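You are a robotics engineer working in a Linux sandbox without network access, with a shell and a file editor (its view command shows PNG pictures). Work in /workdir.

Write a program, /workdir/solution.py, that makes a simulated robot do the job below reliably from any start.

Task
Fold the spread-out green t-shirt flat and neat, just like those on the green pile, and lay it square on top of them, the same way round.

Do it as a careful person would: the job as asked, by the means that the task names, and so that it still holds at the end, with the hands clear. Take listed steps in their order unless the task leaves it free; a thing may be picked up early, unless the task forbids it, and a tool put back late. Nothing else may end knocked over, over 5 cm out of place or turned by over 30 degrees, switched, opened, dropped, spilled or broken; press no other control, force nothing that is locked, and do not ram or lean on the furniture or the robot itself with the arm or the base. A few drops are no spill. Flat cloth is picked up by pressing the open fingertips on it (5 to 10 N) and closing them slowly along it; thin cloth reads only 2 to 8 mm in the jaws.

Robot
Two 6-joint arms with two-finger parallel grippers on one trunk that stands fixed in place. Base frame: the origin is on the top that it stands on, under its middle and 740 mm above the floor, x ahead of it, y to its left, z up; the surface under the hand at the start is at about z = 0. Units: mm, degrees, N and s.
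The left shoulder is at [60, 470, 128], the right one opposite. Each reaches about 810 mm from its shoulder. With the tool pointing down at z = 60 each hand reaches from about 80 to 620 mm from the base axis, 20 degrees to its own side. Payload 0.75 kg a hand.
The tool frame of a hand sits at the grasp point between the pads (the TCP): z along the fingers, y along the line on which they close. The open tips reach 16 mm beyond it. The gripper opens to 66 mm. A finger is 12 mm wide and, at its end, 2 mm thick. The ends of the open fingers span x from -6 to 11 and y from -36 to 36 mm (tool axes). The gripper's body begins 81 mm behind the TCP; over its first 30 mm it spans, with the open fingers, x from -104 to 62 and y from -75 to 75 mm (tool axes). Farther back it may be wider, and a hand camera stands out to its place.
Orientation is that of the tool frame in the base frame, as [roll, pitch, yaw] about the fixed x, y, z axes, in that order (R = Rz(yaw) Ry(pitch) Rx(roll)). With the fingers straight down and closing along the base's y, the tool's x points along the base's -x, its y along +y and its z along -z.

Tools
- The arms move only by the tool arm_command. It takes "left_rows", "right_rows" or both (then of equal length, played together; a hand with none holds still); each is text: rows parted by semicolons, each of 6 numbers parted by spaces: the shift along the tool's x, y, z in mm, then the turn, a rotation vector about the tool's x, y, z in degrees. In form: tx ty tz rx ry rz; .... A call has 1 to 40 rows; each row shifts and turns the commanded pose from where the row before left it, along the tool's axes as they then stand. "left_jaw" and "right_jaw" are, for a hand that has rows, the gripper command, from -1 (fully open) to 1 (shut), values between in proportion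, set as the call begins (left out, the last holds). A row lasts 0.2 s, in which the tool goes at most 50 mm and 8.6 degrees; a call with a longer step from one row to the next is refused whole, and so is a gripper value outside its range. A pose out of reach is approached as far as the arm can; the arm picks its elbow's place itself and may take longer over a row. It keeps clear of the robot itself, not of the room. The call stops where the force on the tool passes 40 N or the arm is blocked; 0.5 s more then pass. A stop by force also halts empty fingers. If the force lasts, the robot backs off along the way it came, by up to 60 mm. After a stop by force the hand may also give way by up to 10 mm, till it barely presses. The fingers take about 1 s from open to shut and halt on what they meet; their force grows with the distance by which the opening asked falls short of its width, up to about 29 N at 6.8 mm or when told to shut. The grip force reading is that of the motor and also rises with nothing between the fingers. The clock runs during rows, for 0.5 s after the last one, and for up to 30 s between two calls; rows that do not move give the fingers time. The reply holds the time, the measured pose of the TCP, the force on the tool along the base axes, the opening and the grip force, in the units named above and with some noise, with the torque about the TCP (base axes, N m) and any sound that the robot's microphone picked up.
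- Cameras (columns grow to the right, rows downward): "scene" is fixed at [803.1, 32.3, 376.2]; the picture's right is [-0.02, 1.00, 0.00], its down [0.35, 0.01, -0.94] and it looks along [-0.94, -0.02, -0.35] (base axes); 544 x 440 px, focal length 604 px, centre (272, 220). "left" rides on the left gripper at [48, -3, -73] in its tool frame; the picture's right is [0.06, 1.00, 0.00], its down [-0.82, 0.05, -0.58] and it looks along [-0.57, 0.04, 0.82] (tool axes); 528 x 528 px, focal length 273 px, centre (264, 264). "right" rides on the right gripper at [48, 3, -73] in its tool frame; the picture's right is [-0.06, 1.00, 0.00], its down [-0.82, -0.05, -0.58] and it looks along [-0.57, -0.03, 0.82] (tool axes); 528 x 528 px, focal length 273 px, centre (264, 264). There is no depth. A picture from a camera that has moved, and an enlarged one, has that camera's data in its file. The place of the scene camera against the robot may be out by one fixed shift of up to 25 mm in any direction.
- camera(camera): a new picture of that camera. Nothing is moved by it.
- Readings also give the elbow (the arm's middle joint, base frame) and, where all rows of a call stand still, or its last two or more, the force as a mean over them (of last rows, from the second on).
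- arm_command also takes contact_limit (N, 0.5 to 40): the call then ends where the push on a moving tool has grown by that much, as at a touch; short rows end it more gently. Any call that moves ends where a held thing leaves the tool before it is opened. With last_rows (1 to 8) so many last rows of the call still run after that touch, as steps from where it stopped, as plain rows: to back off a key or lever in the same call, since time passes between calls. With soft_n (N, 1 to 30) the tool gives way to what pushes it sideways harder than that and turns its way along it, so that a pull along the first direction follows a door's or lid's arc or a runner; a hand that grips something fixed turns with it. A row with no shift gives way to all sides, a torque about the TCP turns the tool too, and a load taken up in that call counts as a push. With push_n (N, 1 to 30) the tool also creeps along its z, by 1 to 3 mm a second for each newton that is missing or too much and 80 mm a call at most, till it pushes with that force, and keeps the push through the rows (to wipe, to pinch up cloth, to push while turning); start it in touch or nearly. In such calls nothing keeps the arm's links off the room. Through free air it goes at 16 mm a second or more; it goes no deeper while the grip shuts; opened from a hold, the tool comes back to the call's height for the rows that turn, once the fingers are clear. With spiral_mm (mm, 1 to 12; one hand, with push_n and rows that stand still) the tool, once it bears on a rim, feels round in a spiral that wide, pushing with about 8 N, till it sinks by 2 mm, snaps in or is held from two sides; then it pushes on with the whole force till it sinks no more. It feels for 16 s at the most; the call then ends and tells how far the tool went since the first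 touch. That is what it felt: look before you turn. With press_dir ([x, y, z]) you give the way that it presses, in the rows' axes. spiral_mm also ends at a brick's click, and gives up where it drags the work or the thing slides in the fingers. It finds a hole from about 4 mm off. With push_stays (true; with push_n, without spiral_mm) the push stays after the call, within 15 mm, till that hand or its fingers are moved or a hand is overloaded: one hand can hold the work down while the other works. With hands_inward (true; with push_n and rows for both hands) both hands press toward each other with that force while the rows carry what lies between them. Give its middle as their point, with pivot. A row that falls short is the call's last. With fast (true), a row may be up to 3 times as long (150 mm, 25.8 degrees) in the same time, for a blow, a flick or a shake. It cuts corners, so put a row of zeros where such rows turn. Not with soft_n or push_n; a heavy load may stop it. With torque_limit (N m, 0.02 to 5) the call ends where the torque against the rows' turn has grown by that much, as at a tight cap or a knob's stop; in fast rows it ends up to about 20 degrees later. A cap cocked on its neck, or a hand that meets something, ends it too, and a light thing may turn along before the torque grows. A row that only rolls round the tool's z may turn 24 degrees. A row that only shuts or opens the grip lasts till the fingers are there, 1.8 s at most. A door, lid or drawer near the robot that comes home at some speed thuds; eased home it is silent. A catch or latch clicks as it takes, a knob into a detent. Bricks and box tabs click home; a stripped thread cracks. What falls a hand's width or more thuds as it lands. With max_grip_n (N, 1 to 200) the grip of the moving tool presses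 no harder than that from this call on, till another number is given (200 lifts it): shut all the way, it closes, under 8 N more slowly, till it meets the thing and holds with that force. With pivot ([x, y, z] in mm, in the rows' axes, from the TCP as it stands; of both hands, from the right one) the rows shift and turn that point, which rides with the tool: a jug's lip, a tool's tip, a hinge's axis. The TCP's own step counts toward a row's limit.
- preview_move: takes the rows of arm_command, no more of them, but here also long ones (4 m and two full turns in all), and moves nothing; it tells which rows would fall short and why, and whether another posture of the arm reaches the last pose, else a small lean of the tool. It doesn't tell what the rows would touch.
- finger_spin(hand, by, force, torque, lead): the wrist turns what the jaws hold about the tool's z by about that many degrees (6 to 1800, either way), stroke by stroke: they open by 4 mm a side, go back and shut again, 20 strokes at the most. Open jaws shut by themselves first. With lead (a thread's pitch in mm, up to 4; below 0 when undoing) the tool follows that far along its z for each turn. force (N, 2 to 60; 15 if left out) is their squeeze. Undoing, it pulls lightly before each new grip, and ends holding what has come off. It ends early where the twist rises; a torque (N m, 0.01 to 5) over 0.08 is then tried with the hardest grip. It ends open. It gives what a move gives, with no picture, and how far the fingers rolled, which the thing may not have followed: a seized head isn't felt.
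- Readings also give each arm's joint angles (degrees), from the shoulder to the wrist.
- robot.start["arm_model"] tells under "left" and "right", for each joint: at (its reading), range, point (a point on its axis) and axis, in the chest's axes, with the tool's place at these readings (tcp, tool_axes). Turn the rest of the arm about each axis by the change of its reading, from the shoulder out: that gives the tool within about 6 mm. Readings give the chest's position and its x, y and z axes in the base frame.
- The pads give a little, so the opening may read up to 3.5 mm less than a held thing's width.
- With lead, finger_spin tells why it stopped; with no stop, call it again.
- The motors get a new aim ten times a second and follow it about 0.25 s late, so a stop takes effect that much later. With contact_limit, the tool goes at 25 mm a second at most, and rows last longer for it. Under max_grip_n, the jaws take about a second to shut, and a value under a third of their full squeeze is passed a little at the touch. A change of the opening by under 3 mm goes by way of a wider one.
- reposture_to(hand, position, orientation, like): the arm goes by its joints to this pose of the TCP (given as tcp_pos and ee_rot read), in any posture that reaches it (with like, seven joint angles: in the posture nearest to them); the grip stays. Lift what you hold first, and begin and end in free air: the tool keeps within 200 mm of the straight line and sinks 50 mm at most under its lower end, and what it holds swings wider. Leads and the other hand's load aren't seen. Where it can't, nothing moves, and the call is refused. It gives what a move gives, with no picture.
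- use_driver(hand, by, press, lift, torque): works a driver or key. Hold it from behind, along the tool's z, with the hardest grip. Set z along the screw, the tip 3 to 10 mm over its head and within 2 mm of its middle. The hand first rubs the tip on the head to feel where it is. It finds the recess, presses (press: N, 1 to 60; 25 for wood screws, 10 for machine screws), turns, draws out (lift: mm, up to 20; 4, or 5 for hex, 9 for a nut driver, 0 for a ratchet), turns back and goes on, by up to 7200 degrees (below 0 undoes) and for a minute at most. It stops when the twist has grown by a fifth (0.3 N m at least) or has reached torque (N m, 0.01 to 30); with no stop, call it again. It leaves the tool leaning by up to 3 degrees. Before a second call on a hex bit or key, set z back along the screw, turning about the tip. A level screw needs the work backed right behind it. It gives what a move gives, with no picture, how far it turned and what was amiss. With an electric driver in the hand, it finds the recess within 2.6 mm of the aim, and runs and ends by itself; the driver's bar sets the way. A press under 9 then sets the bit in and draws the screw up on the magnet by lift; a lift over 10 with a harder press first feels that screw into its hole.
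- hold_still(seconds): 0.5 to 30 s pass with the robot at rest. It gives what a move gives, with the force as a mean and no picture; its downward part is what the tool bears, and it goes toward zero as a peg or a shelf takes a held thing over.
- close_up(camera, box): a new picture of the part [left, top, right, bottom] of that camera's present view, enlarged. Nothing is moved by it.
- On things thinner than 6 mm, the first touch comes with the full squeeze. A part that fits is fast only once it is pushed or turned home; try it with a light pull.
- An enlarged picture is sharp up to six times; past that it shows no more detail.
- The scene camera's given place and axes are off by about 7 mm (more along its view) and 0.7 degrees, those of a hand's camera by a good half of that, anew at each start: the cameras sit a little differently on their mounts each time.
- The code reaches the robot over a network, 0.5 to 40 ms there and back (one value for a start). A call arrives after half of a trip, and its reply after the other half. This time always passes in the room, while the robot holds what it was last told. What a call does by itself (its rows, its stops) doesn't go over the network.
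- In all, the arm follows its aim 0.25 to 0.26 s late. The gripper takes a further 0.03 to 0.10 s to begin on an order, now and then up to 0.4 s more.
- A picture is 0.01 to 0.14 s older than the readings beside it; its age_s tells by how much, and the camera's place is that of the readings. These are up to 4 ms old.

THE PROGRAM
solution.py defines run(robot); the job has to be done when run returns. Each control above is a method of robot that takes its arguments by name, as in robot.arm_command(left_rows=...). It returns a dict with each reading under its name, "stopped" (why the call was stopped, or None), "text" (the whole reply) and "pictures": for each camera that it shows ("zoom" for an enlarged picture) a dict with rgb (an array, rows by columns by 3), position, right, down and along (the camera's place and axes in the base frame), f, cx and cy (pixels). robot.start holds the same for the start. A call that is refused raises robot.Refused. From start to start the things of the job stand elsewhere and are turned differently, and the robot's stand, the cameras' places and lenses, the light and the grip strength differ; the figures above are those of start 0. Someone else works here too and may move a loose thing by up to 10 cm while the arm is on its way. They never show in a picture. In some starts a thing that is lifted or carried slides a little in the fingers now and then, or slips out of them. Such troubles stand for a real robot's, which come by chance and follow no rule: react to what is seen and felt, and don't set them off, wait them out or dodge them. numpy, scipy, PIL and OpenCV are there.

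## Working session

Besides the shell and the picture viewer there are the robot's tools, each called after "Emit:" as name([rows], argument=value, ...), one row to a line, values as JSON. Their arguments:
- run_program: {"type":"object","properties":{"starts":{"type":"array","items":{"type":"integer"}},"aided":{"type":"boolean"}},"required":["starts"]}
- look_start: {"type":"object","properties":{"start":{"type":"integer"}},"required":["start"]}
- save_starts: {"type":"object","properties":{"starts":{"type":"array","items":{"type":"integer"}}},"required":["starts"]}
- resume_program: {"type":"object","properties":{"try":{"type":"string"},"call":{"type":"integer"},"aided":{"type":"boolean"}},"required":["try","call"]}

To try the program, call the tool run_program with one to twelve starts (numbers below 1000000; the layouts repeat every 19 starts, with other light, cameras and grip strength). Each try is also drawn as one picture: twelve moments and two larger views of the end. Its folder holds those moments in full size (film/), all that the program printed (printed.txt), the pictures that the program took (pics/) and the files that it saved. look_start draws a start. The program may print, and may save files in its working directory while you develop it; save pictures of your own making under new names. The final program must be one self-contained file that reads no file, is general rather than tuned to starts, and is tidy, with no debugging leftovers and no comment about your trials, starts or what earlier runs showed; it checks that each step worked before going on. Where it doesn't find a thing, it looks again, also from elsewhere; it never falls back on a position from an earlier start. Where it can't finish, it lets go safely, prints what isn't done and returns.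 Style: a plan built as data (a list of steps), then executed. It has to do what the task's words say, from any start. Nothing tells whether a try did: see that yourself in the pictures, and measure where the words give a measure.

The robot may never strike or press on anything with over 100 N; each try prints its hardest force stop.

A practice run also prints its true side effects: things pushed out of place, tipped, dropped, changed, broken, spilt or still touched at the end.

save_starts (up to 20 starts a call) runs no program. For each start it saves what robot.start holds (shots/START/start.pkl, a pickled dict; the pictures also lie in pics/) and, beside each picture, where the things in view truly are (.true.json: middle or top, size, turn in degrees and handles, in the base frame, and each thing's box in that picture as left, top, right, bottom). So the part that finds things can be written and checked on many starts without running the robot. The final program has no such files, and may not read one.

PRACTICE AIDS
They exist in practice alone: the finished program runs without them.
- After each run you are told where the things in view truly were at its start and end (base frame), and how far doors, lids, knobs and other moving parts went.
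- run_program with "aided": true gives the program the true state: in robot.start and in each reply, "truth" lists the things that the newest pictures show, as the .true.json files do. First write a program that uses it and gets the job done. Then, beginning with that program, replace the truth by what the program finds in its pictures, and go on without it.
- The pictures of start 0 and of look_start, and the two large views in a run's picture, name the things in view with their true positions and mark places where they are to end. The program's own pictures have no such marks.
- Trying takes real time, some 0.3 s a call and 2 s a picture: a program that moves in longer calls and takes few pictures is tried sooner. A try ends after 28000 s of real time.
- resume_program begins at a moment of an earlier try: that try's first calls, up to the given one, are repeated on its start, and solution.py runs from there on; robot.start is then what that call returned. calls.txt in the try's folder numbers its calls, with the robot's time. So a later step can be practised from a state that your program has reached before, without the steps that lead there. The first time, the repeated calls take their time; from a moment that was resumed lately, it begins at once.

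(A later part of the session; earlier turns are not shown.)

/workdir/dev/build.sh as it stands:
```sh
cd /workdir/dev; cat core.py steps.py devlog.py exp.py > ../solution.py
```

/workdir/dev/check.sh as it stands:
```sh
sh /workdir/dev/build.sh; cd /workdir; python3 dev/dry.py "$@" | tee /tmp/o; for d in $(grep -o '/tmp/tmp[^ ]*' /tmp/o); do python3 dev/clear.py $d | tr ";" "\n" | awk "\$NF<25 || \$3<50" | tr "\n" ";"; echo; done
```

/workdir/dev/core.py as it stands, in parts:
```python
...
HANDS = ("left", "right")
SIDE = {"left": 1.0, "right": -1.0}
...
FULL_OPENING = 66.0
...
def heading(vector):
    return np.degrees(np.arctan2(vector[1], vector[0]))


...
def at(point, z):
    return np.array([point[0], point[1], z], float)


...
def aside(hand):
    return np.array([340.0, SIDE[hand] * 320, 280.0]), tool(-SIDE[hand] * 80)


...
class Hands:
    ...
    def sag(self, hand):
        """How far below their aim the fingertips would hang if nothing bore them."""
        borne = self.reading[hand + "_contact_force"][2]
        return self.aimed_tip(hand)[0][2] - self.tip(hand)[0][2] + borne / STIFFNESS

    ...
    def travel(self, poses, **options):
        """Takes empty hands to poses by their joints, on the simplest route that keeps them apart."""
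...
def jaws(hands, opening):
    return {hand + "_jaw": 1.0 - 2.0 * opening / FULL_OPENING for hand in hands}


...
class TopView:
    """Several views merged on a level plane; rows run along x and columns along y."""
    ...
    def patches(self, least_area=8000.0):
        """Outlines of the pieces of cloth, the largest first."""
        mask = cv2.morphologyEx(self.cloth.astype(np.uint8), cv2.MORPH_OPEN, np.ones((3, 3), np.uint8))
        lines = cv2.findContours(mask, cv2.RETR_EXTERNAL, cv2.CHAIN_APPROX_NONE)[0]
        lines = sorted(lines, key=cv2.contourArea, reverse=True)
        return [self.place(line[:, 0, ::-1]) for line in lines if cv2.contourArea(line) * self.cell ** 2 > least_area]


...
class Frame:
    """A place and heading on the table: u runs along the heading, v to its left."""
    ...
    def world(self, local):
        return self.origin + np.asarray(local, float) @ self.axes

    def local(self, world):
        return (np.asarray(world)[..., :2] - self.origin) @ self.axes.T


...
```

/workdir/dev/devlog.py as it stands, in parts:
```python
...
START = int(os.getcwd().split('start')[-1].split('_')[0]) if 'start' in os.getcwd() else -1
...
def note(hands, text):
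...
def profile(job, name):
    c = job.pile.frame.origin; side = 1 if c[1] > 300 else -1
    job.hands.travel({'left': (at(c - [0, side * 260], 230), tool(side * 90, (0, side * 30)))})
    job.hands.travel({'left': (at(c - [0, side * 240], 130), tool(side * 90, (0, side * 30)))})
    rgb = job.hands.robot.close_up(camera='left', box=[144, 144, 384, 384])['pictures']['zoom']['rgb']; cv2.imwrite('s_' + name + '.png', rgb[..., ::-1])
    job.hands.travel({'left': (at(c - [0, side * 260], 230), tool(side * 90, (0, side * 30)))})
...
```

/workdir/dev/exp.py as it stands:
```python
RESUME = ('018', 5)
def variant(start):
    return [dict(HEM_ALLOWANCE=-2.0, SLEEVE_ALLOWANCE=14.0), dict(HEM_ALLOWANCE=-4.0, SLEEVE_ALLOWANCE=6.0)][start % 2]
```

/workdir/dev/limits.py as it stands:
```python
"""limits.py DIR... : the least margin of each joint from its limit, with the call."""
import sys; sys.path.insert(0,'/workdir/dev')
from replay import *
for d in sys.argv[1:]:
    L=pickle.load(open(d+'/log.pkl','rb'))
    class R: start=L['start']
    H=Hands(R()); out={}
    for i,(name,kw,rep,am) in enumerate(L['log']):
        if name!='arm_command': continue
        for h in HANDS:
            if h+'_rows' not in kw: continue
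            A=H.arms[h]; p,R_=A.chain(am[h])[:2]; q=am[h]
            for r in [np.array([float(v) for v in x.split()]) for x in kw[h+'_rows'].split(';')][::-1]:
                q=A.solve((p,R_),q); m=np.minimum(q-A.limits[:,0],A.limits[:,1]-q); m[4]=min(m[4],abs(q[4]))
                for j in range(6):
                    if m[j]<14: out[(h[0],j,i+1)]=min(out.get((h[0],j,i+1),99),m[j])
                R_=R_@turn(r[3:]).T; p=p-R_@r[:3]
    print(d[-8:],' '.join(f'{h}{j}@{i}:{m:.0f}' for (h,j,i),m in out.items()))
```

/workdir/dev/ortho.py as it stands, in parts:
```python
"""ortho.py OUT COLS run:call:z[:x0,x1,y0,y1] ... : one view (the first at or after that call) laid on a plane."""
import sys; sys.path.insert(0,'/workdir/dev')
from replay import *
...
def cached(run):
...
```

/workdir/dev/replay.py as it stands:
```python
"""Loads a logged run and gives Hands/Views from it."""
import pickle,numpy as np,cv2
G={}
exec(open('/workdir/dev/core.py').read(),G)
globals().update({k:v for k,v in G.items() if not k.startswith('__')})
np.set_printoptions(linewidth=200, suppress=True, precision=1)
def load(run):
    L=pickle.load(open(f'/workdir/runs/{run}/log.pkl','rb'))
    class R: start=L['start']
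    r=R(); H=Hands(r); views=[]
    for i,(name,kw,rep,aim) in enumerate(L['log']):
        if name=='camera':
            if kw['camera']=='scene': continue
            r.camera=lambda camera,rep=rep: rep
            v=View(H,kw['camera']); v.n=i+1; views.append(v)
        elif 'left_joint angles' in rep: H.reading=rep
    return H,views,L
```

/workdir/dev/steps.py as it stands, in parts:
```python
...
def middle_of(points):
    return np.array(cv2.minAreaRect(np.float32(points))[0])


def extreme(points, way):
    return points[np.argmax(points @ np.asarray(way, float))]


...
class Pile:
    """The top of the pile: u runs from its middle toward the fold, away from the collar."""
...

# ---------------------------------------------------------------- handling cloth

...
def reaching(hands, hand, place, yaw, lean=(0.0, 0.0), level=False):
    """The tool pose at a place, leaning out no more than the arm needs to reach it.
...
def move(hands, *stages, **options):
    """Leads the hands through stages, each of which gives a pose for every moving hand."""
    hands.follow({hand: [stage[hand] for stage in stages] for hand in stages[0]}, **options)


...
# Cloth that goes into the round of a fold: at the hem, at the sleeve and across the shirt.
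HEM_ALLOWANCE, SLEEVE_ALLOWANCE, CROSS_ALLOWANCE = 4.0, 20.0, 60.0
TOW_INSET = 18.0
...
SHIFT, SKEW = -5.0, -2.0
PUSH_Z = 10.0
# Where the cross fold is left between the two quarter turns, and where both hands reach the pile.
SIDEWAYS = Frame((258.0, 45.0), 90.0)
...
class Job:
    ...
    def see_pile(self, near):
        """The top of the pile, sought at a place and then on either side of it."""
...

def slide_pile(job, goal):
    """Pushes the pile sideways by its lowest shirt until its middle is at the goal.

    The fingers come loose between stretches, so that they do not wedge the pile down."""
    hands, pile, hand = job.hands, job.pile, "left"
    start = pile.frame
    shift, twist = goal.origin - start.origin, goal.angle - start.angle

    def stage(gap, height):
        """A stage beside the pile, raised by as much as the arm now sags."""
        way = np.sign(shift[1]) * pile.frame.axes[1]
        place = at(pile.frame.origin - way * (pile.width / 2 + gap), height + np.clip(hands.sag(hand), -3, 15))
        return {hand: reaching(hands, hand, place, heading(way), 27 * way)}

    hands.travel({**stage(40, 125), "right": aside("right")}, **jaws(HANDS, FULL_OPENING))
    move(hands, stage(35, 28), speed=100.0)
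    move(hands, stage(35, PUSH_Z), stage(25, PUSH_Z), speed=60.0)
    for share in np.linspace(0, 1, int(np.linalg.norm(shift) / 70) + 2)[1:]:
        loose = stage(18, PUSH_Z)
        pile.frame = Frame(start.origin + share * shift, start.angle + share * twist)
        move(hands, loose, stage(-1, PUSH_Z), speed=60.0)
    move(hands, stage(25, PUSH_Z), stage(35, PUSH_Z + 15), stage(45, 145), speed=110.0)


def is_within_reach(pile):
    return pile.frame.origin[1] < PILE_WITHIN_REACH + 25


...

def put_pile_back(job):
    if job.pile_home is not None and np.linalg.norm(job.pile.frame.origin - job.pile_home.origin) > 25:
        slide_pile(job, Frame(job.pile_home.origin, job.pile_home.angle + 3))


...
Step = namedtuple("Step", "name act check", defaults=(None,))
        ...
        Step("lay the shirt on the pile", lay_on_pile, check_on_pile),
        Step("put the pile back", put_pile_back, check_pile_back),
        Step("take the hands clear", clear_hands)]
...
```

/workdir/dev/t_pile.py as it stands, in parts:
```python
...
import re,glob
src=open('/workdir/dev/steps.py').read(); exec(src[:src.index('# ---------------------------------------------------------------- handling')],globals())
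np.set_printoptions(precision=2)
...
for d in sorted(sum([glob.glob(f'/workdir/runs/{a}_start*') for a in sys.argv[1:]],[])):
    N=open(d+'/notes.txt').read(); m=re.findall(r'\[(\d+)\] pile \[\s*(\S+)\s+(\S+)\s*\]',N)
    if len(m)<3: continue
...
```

View /workdir/pics/t.png

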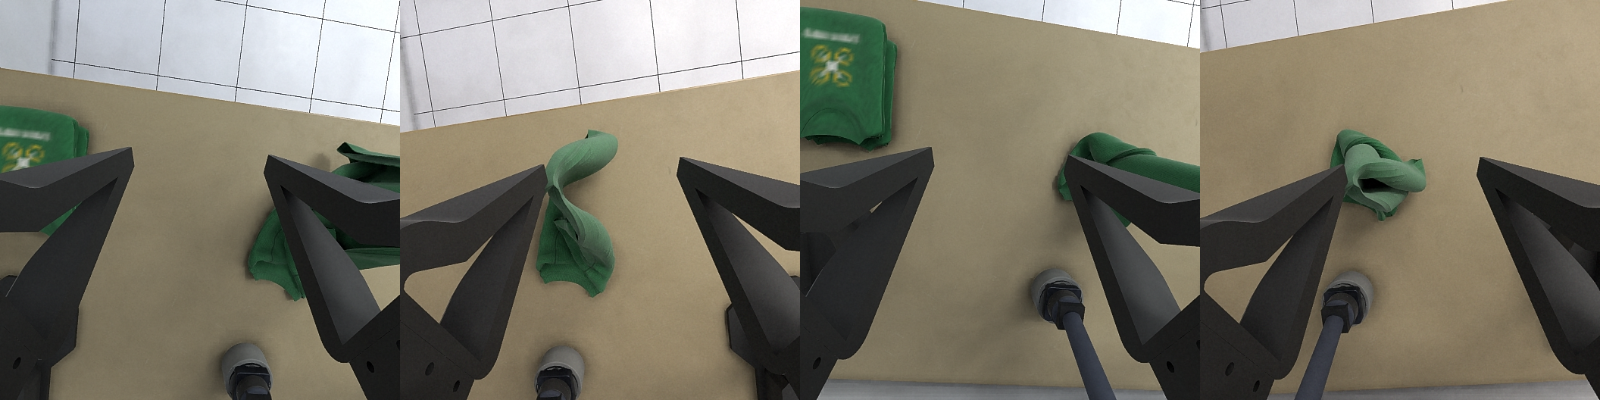

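```bash
cd /workdir; cat > dev/grips.py <<'EOF'
import sys,re,glob,numpy as np
for d in sorted(sum([glob.glob(f'/workdir/runs/{a}_start*') for a in sys.argv[1:]],[])):
    N=open(d+'/notes.txt').read(); out=d[-12:]
    for k in (4,5,7):
        m=re.search(rf'STEP {k} (.*?)(STEP|$)',N,re.S)
        if not m: continue
        s=re.findall(r'shut t=\S+ \| l \[\S+ \S+ (\S+?) ?\].*? w (\S+) \| r \[\S+ \S+ (\S+?) ?\].*? w (\S+)',m[1]); e=re.findall(r'down t=.*? w (\S+) .* w (\S+)',m[1])
        if s and e: out+=f' | {s[-1][1]}>{e[-1][0]} {s[-1][3]}>{e[-1][1]}'+(f' z{float(s[-1][0]):3.0f}{float(s[-1][2]):3.0f}' if k>4 else '')
    m=re.findall(r'LOOK laid ONPILE top (\S+) pile \[.*?\] (\S+) neck \[(\S+) (\S+)\] corners (\[\[.*?\]\])',N)
    if m: c=np.array(eval(m[0][4].replace(' ',','))); out+=f' | top {m[0][0]} v {c[:,1].min()} {c[:,1].max()} neck {m[0][3]}'
    print(out)
EOF
python3 dev/grips.py 035 036 037 038
```

```text
035_start191 | 5.1>3.6 4.8>4.5 | 6.6>6.3 7.5>6.9 z 12 11 | 6.6>6.0 6.6>6.3 z 13 10 | top 99 v -106 96 neck -5.
035_start192 | 2.7>2.6 4.8>4.0 | 7.0>6.2 6.2>6.1 z  9 11 | 6.6>6.1 6.6>6.1 z 11 10 | top 98 v -89 108 neck 11.
035_start193 | 3.0>2.9 3.6>3.6 | 5.9>5.7 7.3>6.2 z  7  9 | 6.0>5.6 5.5>4.9 z  7  6 | top 98 v -118 95 neck -5.
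035_start194 | 3.6>3.4 4.3>4.3 | 6.8>6.8 7.3>6.5 z  9  9 | 6.8>6.3 6.3>5.8 z 12  7 | top 94 v -112 110 neck -7.
035_start195 | 3.0>3.0 3.3>3.3 | 7.8>6.7 8.1>7.0 z  7 12 | 6.7>6.3 6.3>5.9 z  7 11 | top 101 v -105 105 neck 3.
035_start196 | 2.9>2.7 3.1>3.1 | 6.2>5.7 6.4>5.9 z  8 11 | 6.3>5.7 5.9>5.5 z  9 10 | top 96 v -105 103 neck 9.
035_start197 | 3.6>3.6 4.3>4.0 | 7.3>6.6 8.2>7.3 z 10 10 | 6.6>6.3 6.6>5.6 z 10 10 | top 100 v -110 112 neck -4.
035_start198 | 3.0>2.7 1.8>1.8 | 7.2>6.3 6.6>5.7 z  8 11 | 6.3>6.0 6.0>5.4 z 10 10 | top 97 v -100 91 neck -7.
035_start199 | 5.1>4.3 4.6>4.3 | 6.2>5.7 7.3>6.8 z  8 13 | 6.8>6.2 5.1>4.3 z  7  9 | top 97 v -103 101 neck -4.
035_start200 | 4.4>4.2 5.0>4.4 | 7.2>6.8 6.6>6.2 z  8  7 | 6.8>6.4 6.4>6.2 z  8  7 | top 94 v -110 93 neck 1.
035_start201 | 4.8>4.8 4.2>4.0 | 7.6>7.2 7.2>6.8 z  6 11 | 6.8>6.4 7.0>6.4 z  5  7 | top 95 v -107 105 neck -9.
035_start202 | 3.1>3.1 4.3>3.9 | 7.0>6.2 6.2>5.9 z  9 13 | 6.2>5.9 6.2>5.9 z 11 11 | top 100 v -100 102 neck 7.
036_start203 | 2.9>2.7 3.2>3.0 | 6.7>5.9 6.7>6.3 z  9 10 | 6.7>6.3 6.7>6.1 z 11 10 | top 94 v -85 88 neck 1.
036_start204 | 2.9>2.6 3.5>3.3 | 7.7>7.0 7.3>6.4 z 11 15
036_start205 | 2.6>2.6 4.3>3.6 | 7.3>6.3 7.3>6.6 z 10 12 | 7.9>6.6 6.6>6.3 z  9 11 | top 99 v -92 101 neck -4.
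036_start206 | 2.4>2.4 3.5>3.1 | 6.6>6.3 8.0>7.3 z 10 11 | 8.4>8.0 6.6>5.9 z 12 11 | top 98 v -93 112 neck 21.
036_start207 | 3.9>3.8 3.4>3.1 | 7.2>6.6 7.5>6.5 z  8  6 | 7.3>7.2 7.6>6.5 z  8  4 | top 95 v -100 92 neck -14.
036_start208 | 3.2>3.0 3.6>3.2 | 6.8>6.4 7.6>7.0 z  9 10 | 7.2>6.6 6.4>5.8 z  8 10 | top 98 v -93 91 neck 6.
036_start209 | 3.1>3.1 3.4>3.4 | 6.2>6.0 6.5>5.2 z  8  9 | 7.5>6.8 6.2>5.7 z 10  8 | top 96 v -104 91 neck 2.
036_start210 | 3.3>3.0 6.8>3.1 | 8.5>7.6 7.6>7.0 z 11  9 | 7.6>7.0 6.6>6.1 z 13  8 | top 98 v -87 89 neck -5.
036_start211 | 5.2>2.6 1.8>1.8 | 7.0>6.8 6.8>6.2 z  6 10 | 6.2>5.8 6.4>6.0 z  8  9 | top 93 v -94 112 neck 9.
036_start212 | 3.5>3.5 3.2>2.9 | 7.5>7.2 7.5>7.0 z  8 11 | 7.0>6.1 6.4>5.8 z  8 10 | top 93 v -92 96 neck 6.
036_start213 | 3.5>3.5 3.8>3.8 | 6.6>6.3 7.0>6.6 z 10 10 | 6.6>5.6 6.6>5.9 z 12  8 | top 94 v -112 93 neck -17.
036_start214 | 4.5>4.2 3.8>3.5 | 6.4>5.8 7.0>6.7 z  5 10 | 7.7>7.0 5.8>5.4 z  5  9 | top 94 v -86 110 neck 23.
037_start215 | 2.6>2.6 3.1>3.1 | 6.5>6.0 7.7>7.0 z  7 10 | 7.4>6.7 6.2>6.0 z  8 10 | top 92 v -83 95 neck 14.
037_start216 | 4.4>4.1 3.9>3.5 | 7.6>6.9 6.9>6.2 z  8 11 | 7.6>6.7 6.9>6.4 z  9 11 | top 96 v -103 93 neck -6.
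037_start217 | 2.9>2.7 4.3>4.0 | 6.8>6.3 6.3>5.7 z  9 12 | 6.6>6.1 5.7>5.2 z 10 11 | top 99 v -105 111 neck -0.
037_start218 | 2.8>2.7 3.9>3.6 | 9.0>8.0 7.7>7.3 z  7 13 | 6.9>6.2 6.3>5.9 z  4 10 | top 100 v -110 83 neck -12.
037_start219 | 2.2>2.2 3.4>3.1 | 7.0>6.4 5.6>5.0 z  7  6 | 7.0>6.7 5.3>5.0 z  7  6 | top 94 v -100 88 neck -12.
037_start220 | 3.1>3.1 3.1>3.1 | 7.4>7.0 6.6>5.9 z  8 10 | 6.6>6.2 5.5>4.7 z  8  7 | top 94 v -110 86 neck -10.
037_start221 | 4.5>4.0 4.3>3.8 | 7.9>7.5 7.0>6.2 z  9 13 | 6.6>6.2 7.0>6.8 z 11 12 | top 103 v -102 106 neck 4.
037_start222 | 3.6>3.6 4.0>3.6 | 6.6>6.3 5.9>5.6 z 10 11 | 7.6>6.9 5.6>5.3 z 12 11 | top 93 v -87 115 neck 25.
037_start223 | 3.7>3.7 6.7>3.7 | 8.9>7.8 7.8>6.7 z 10 13 | 7.0>6.3 7.0>6.3 z 11 11 | top 98 v -86 90 neck 17.
037_start224 | 4.7>4.3 4.7>4.3 | 6.5>6.2 6.5>6.2 z 10 11 | 6.5>6.2 6.2>5.9 z 11 10 | top 101 v -109 96 neck -6.
037_start225 | 3.4>2.8 3.4>3.4 | 6.2>5.0 9.0>8.1 z  8  8 | 8.4>7.3 5.9>5.6 z  9  7 | top 98 v -97 88 neck 6.
037_start226 | 2.9>2.9 5.3>4.6 | 6.1>5.8 7.0>6.6 z  8  8 | 6.7>6.2 5.0>3.8 z  8  5 | top 94 v -88 101 neck 4.
038_start227
038_start228 | 3.1>3.1 3.7>3.7 | 6.5>5.9 6.8>6.5 z 10 10 | 6.8>6.2 6.5>5.3 z 11  8 | top 94 v -107 93 neck -11.
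038_start229 | 3.4>3.0 3.7>3.5 | 5.8>5.6 6.9>6.2 z 11  9 | 6.7>5.8 6.1>5.8 z 13  8 | top 104 v -96 92 neck -4.
038_start230 | 2.7>2.7 3.6>3.4 | 6.8>6.3 7.8>6.8 z  9 11 | 7.2>7.0 5.9>5.7 z 11 10 | top 93 v -95 89 neck 2.
038_start231 | 3.1>3.1 7.7>3.5 | 5.9>5.6 4.2>3.1 z  6  6 | 7.0>5.9 1.0>1.0 z  6  4 | top 103 v -140 100 neck -80.
038_start232 | 6.2>5.0 3.5>3.5 | 7.8>7.0 5.8>5.2 z 10 11 | 6.2>6.0 8.2>7.8 z 13  9 | top 99 v -102 90 neck -10.
038_start233 | 3.3>3.3 3.7>3.7 | 6.6>6.2 6.2>5.3 z  7  8 | 6.6>5.5 5.7>5.5 z  4  9 | top 94 v -83 94 neck 4.
038_start235 | 3.0>3.0 2.6>2.2 | 5.5>5.2 5.5>5.2 z  8  7 | 6.7>5.9 6.3>5.9 z  9  8 | top 97 v -84 80 neck 1.
038_start237 | 3.3>3.3 4.3>4.3 | 5.9>5.6 7.3>6.6 z  7 11 | 6.9>5.9 5.3>4.6 z  6  8 | top 95 v -82 91 neck 1.
038_start242 | 3.3>3.3 3.3>3.0 | 8.5>7.8 7.0>6.3 z  9 14 | 8.1>7.0 7.0>6.7 z 10 13 | top 103 v -80 119 neck 17.
038_start244 | 4.3>4.3 5.1>3.9 | 7.0>6.6 7.4>6.6 z  9 10 | 6.2>5.9 7.0>6.6 z 10 10 | top 93 v -106 89 neck -11.
038_start250 | 2.9>2.9 1.6>1.3 | 7.0>6.4 6.4>6.1 z  8  9 | 6.7>5.8 5.8>2.6 z  7  6 | top 96 v -88 93 neck 6.
```

```bash
cd /workdir; cat > dev/t_over.py <<'EOF'
import sys; sys.path.insert(0,'/workdir/dev')
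from ortho import *
import re,glob
src=open('/workdir/dev/steps.py').read(); exec(src[:src.index('# ---------------------------------------------------------------- handling')],globals())
for d in sorted(sum([glob.glob(f'/workdir/runs/{a}_start*') for a in sys.argv[1:]],[])):
    N=open(d+'/notes.txt').read()
    if 'LOOK laid' not in N: continue
    m=re.findall(r'\[(\d+)\] pile \[\s*(\S+)\s+(\S+)\s*\]',N[:N.index('LOOK laid')])[-2:]
    H,V,L=cached(os.path.basename(d)); PP=[]
    for k in m:
        vs=[v for v in V if v.n<=int(k[0])][-3:]; PP.append(Pile(vs,np.array([float(k[1]),float(k[2])])))
    P,Q=PP; o=min(TopView(vs[1:],P.top+10,1.5,agreement=0.9).patches(),key=lambda p:np.linalg.norm(middle_of(p)-P.frame.origin)); p=P.frame.local(o)
    c=re.findall(r'LOOK laid ONPILE top (\S+) pile \[.*?\] (\S+) neck \[(\S+) (\S+)\] corners (\[\[.*?\]\])',N)[0]; c=np.array(eval(c[4].replace(' ',',')))
    print(d[-12:],f'w/2 {P.width/2:.0f} top {P.top} {Q.top}','left',extreme(p,(0,1)).round(),c[c[:,1].argmax()],'right',extreme(p,(0,-1)).round(),c[c[:,1].argmin()],'u',p[:,0].min().round(),p[:,0].max().round(), re.findall(r'\[(\d+)\] STEP 8',N))
EOF
python3 dev/t_over.py 037 038
```

```text
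037_start215 w/2 92 top 54.0 88.0 left [-52. 109.] [127  95] right [ 91. -96.] [-82 -83] u -102.0 132.0 ['183']
037_start216 w/2 91 top 56.0 88.0 left [-18. 106.] [104  93] right [ 114. -104.] [ -87 -103] u -105.0 125.0 ['184']
037_start217 w/2 91 top 55.0 85.0 left [-67. 106.] [-67 111] right [ -47. -105.] [ -69 -105] u -103.0 128.0 ['184']
037_start218 w/2 91 top 57.0 96.0 left [98. 98.] [112  83] right [ -30. -114.] [ -71 -110] u -102.0 125.0 ['183']
037_start219 w/2 91 top 54.0 93.0 left [-43. 105.] [115  88] right [ -43. -101.] [ -86 -100] u -101.0 130.0 ['184']
037_start220 w/2 92 top 56.0 88.0 left [-58. 106.] [107  86] right [ -59. -111.] [ -84 -110] u -102.0 131.0 ['184']
037_start221 w/2 92 top 56.0 86.0 left [-56. 109.] [-75 106] right [ -41. -102.] [ -73 -102] u -100.0 126.0 ['182']
037_start222 w/2 91 top 56.0 88.0 left [-68. 129.] [-81 115] right [ 96. -99.] [103 -87] u -103.0 127.0 ['183']
037_start223 w/2 92 top 57.0 93.0 left [-61. 109.] [-94  90] right [-58. -91.] [-89 -86] u -101.0 127.0 ['210']
037_start224 w/2 90 top 57.0 85.0 left [-71. 107.] [-84  96] right [ -65. -108.] [ -76 -109] u -104.0 124.0 ['183']
037_start225 w/2 94 top 50.0 81.0 left [-49. 101.] [-91  88] right [ 117. -112.] [105 -97] u -103.0 135.0 ['184']
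037_start226 w/2 91 top 56.0 85.0 left [-24. 108.] [-102  101] right [ 124. -102.] [-93 -88] u -113.0 132.0 ['184']
038_start228 w/2 91 top 57.0 84.0 left [ 77. 107.] [111  93] right [ -71. -108.] [ -88 -107] u -103.0 127.0 ['184']
038_start229 w/2 91 top 57.0 90.0 left [-67.  99.] [-80  92] right [ -29. -101.] [-76 -96] u -101.0 123.0 ['184']
038_start230 w/2 91 top 57.0 93.0 left [-66. 106.] [119  89] right [ 100. -101.] [-90 -95] u -104.0 129.0 ['183']
038_start231 w/2 91 top 56.0 92.0 left [-49. 140.] [ 71 100] right [ 64. -93.] [ -24 -140] u -110.0 119.0 ['185']
038_start232 w/2 91 top 55.0 86.0 left [-53. 102.] [106  90] right [ -47. -100.] [ -70 -102] u -104.0 127.0 ['185']
038_start233 w/2 92 top 58.0 94.0 left [-31. 110.] [-89  94] right [ 115. -102.] [-98 -83] u -114.0 131.0 ['183']
038_start235 w/2 90 top 57.0 93.0 left [-58.  96.] [119  80] right [109. -96.] [-92 -84] u -100.0 127.0 ['184']
038_start237 w/2 93 top 54.0 92.0 left [-47. 111.] [-96  91] right [ 78. -97.] [-103  -82] u -108.0 126.0 ['182']
038_start242 w/2 93 top 52.0 82.0 left [-74. 124.] [-94 119] right [ 105. -100.] [-107  -80] u -117.0 128.0 ['183']
038_start244 w/2 92 top 56.0 84.0 left [-64. 100.] [109  89] right [ -67. -109.] [ -93 -106] u -111.0 125.0 ['184']
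038_start250 w/2 91 top 57.0 90.0 left [-75. 102.] [-98  93] right [124. -99.] [-98 -88] u -104.0 129.0 ['185']
```

```bash
cd /workdir; python3 - <<'EOF'
s=open('dev/steps.py').read()
def rep(a,b,n=1):
    global s
    assert s.count(a)==n,(a,s.count(a))
    s=s.replace(a,b)
a=s.index('def slide_pile'); b=s.index('def is_within_reach')
s=s[:a]+'''def beside_pile(job, side, u, lean, gap, height):
    """A stage of the left hand that faces a side of the pile, raised by as much as the arm now sags."""
    hands, frame = job.hands, job.pile.frame
    way = -side * frame.axes[1]
    place = at(frame.world([u, side * (job.pile.width / 2 + gap)]), height + np.clip(hands.sag("left"), -3, 15))
    return {"left": reaching(hands, "left", place, heading(way), lean * way)}


def slide_pile(job, goal):
    """Pushes the pile sideways by its lowest shirt until its middle is at the goal.

    The fingers come loose between stretches, so that they do not wedge the pile down."""
    hands, start = job.hands, job.pile.frame
    shift, twist = goal.origin - start.origin, goal.angle - start.angle
    stage = partial(beside_pile, job, -np.sign(shift[1]), 0, 27)
    hands.travel({**stage(40, 125), "right": aside("right")}, **jaws(HANDS, FULL_OPENING))
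    move(hands, stage(35, 28), speed=100.0)
    move(hands, stage(35, PUSH_Z), stage(25, PUSH_Z), speed=60.0)
    for share in np.linspace(0, 1, int(np.linalg.norm(shift) / 70) + 2)[1:]:
        loose = stage(18, PUSH_Z)
        job.pile.frame = Frame(start.origin + share * shift, start.angle + share * twist)
        move(hands, loose, stage(-1, PUSH_Z), speed=60.0)
    move(hands, stage(25, PUSH_Z), stage(35, PUSH_Z + 15), stage(45, 145), speed=110.0)


'''+s[b:]
rep('''def put_pile_back(job):''','''def pat_sides(job):
    """Pats the shoulders in from both sides, as far as the pile's edges."""
    hands, top = job.hands, job.pile.top
    for side in SIDE.values():
        stage = partial(beside_pile, job, side, -job.pile.length / 4, PAT_LEAN)
        hands.travel({**stage(55, top + 100), "right": aside("right")}, **jaws(HANDS, FULL_OPENING))
        move(hands, stage(55, top + PAT_Z), stage(40, top + PAT_Z), speed=100.0)
        move(hands, stage(PAT_GAP, top + PAT_Z), speed=40.0)
        note(hands, "pat")
        move(hands, stage(45, top + PAT_Z), stage(55, top + 100), speed=100.0)


def check_patted(job):
    job.see_pile(job.pile.frame.origin)
    note(job.hands, "LOOK laid")
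    profile(job, "laid")


def put_pile_back(job):''')
rep('''        Step("put the pile back"''','''        Step("square the shirt up", pat_sides, check_patted),
        Step("put the pile back"''')
rep("PUSH_Z = 10.0","PUSH_Z = 10.0\nPAT_LEAN, PAT_Z, PAT_GAP = 0.0, -10.0, 5.0")
rep("= 4.0, 20.0, 60.0","= 0.0, 15.0, 60.0")
open('dev/steps.py','w').write(s)
open('dev/exp.py','w').write("""RESUME = ('037' if START < 227 else '038', 8)
def variant(start):
    return dict(PAT_LEAN=0.0)
""")
EOF
sh dev/check.sh 231 232; python3 dev/limits.py $(grep -o '/tmp/tmp[^ ]*' /tmp/o)
```

```text
The shirt lies folded on the pile.
231 /tmp/tmpnskyrar1_start231 [216] STEP 10
The shirt lies folded on the pile.
232 /tmp/tmpzrc6d0un_start232 [216] STEP 10
 58: pole 48 arms 87; 79: pole 48 arms 87; 89: pole 62 arms -3; 163: pole 48 arms 66; 164: pole 38 arms 53;
 58: pole 48 arms 89; 79: pole 48 arms 88; 89: pole 63 arms -2; 163: pole 48 arms 66;
start231 l4@16:13 r4@16:13 r4@19:14 l4@21:11 l4@23:12 l4@134:12 l4@136:12 l4@149:6 l4@151:8 l4@176:6 l4@178:8 l4@194:6 l4@196:8 l4@213:12 l4@215:12
start232 l4@16:13 r4@16:13 r4@19:14 l4@21:12 l4@23:12 r4@60:14 l4@81:14 l4@134:12 l4@136:13 l4@149:6 l4@151:7 l4@176:6 l4@178:7 l4@194:6 l4@196:7 l4@213:12 l4@215:13
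```

Emit:
resume_program(try="038_start242", call=183, aided=true)

```text
start 242: the program ran to its end; ended at 382 s after 34 calls; force stops 0; side effects: none; picture: runs/039_start242/film.png
truly, at the start (base frame, mm): green t-shirt middle [280.0, 101.0, 2.0], its own corners (two of the hem, then the upper outer ends) [[52.0, 271.0, 2.0], [46.0, -62.0, 2.0], [390.0, -153.0, 3.0], [399.0, 351.0, 3.0]], the middle of its top edge [483.0, 97.0, 2.0], 100% lying open; folded green t-shirt middle [324.0, 509.0, 52.0], turned 90.0 degrees; folded green t-shirt middle [318.0, 515.0, 31.0], turned 91.0 degrees; folded green t-shirt middle [315.0, 511.0, 10.0], turned 89.0 degrees
truly, at the end (base frame, mm): green t-shirt middle [346.0, 508.0, 74.0], its own corners (two of the hem, then the upper outer ends) [[251.0, 472.0, 72.0], [269.0, 560.0, 76.0], [315.0, 488.0, 67.0], [312.0, 528.0, 75.0]], the middle of its top edge [238.0, 519.0, 63.0], 29% lying open; folded green t-shirt middle [351.0, 502.0, 52.0], turned 90.0 degrees; folded green t-shirt middle [327.0, 506.0, 31.0], turned 90.0 degrees; folded green t-shirt middle [325.0, 506.0, 10.0], turned 90.0 degrees
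The shirt lies folded on the pile.
```

Emit:
resume_program(try="037_start217", call=184, aided=true)

```text
start 217: the program ran to its end; ended at 393 s after 33 calls; force stops 0; side effects: none; picture: runs/040_start217/film.png
truly, at the start (base frame, mm): green t-shirt middle [314.0, -54.0, 2.0], its own corners (two of the hem, then the upper outer ends) [[71.0, 96.0, 2.0], [95.0, -236.0, 2.0], [447.0, -297.0, 3.0], [411.0, 206.0, 3.0]], the middle of its top edge [516.0, -39.0, 2.0], 100% lying open; folded green t-shirt middle [374.0, 409.0, 52.0], turned 90.0 degrees; folded green t-shirt middle [368.0, 415.0, 31.0], turned 91.0 degrees; folded green t-shirt middle [365.0, 411.0, 10.0], turned 89.0 degrees
truly, at the end (base frame, mm): green t-shirt middle [388.0, 418.0, 74.0], its own corners (two of the hem, then the upper outer ends) [[296.0, 384.0, 74.0], [296.0, 471.0, 78.0], [422.0, 431.0, 67.0], [344.0, 445.0, 68.0]], the middle of its top edge [275.0, 415.0, 66.0], 28% lying open; folded green t-shirt middle [364.0, 415.0, 52.0], turned 89.0 degrees; folded green t-shirt middle [357.0, 415.0, 31.0], turned 91.0 degrees; folded green t-shirt middle [354.0, 415.0, 10.0], turned 91.0 degrees
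The shirt lies folded on the pile.
```

Emit:
resume_program(try="037_start222", call=183, aided=true)

```text
start 222: the program ran to its end; ended at 377 s after 33 calls; force stops 0; side effects: none; picture: runs/041_start222/film.png
truly, at the start (base frame, mm): green t-shirt middle [289.0, 3.0, 2.0], its own corners (two of the hem, then the upper outer ends) [[50.0, 159.0, 2.0], [65.0, -174.0, 2.0], [415.0, -244.0, 3.0], [392.0, 261.0, 3.0]], the middle of its top edge [492.0, 12.0, 2.0], 100% lying open; folded green t-shirt middle [374.0, 409.0, 52.0], turned 90.0 degrees; folded green t-shirt middle [368.0, 415.0, 31.0], turned 91.0 degrees; folded green t-shirt middle [365.0, 411.0, 10.0], turned 89.0 degrees
truly, at the end (base frame, mm): green t-shirt middle [384.0, 424.0, 73.0], its own corners (two of the hem, then the upper outer ends) [[286.0, 388.0, 72.0], [295.0, 473.0, 71.0], [386.0, 427.0, 71.0], [345.0, 447.0, 79.0]], the middle of its top edge [277.0, 440.0, 69.0], 29% lying open; folded green t-shirt middle [373.0, 413.0, 52.0], turned 88.0 degrees; folded green t-shirt middle [358.0, 415.0, 31.0], turned 90.0 degrees; folded green t-shirt middle [356.0, 415.0, 10.0], turned 90.0 degrees
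The shirt lies folded on the pile.
```

```bash
cd /workdir; ls runs | tail -4; for r in 038_start242 039_start242 037_start217 040_start217 037_start222 041_start222; do echo $r; grep -E "LOOK laid|pat " runs/$r/notes.txt | cut -c1-200; done; python3 dev/ends.py 038_start242 039_start242 037_start217 040_start217 037_start222 041_start222
```

```text
038_start250
039_start242
040_start217
041_start222
038_start242
[179] LOOK laid ONPILE top 103 pile [351 187] 2 neck [-113. 17.] corners [[103 81] [-94 119] [-107 -80] [92 -78]] hem [[-99 -31] [-82 57]] 
039_start242
[186] pat t=313.3 | l [277.6 287.3 43.8] aim [276.8 284.7 49. ] Fz -0.5 w 65.9 
[190] pat t=324.1 | l [283.8 87.3 42.7] aim [284.4 88.2 58. ] Fz -1.8 w 65.9 
[197] LOOK laid ONPILE top 103 pile [354 188] 2 neck [-114. 15.] corners [[103 81] [-92 117] [-107 -81] [91 -81]] hem [[-99 -32] [-83 55]] 
037_start217
[180] LOOK laid ONPILE top 99 pile [377 197] 3 neck [-88. -0.] corners [[120 -82] [121 89] [-67 111] [-69 -105]] hem [[-68 -32] [-68 57]] 
040_start217
[187] pat t=328.4 | l [323. 293. 44.7] aim [326. 286.5 50.3] Fz -0.2 w 66.0 
[191] pat t=339.2 | l [332.8 96.5 45.1] aim [334.7 94.7 60. ] Fz -1.2 w 66.0 
[198] LOOK laid ONPILE top 99 pile [377 202] 1 neck [-89. -1.] corners [[122 -81] [119 93] [-69 108] [-65 -105]] hem [[-67 -33] [-70 54]] 
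037_start222
[179] LOOK laid ONPILE top 93 pile [381 194] 1 neck [-97. 25.] corners [[110 96] [-81 115] [-87 -82] [103 -87]] hem [[-85 -27] [-78 57]] 
041_start222
[186] pat t=313.2 | l [316.6 293.1 46.6] aim [318.9 286.6 52.7] Fz 0.4 w 66.0 
[190] pat t=323.8 | l [321.8 95.5 45.3] aim [324.9 94.5 61. ] Fz -1.7 w 66.0 
[197] LOOK laid ONPILE top 94 pile [382 199] -1 neck [-96. 22.] corners [[109 99] [-76 118] [-85 -85] [105 -87]] hem [[-84 -29] [-80 55]] 
ok
```

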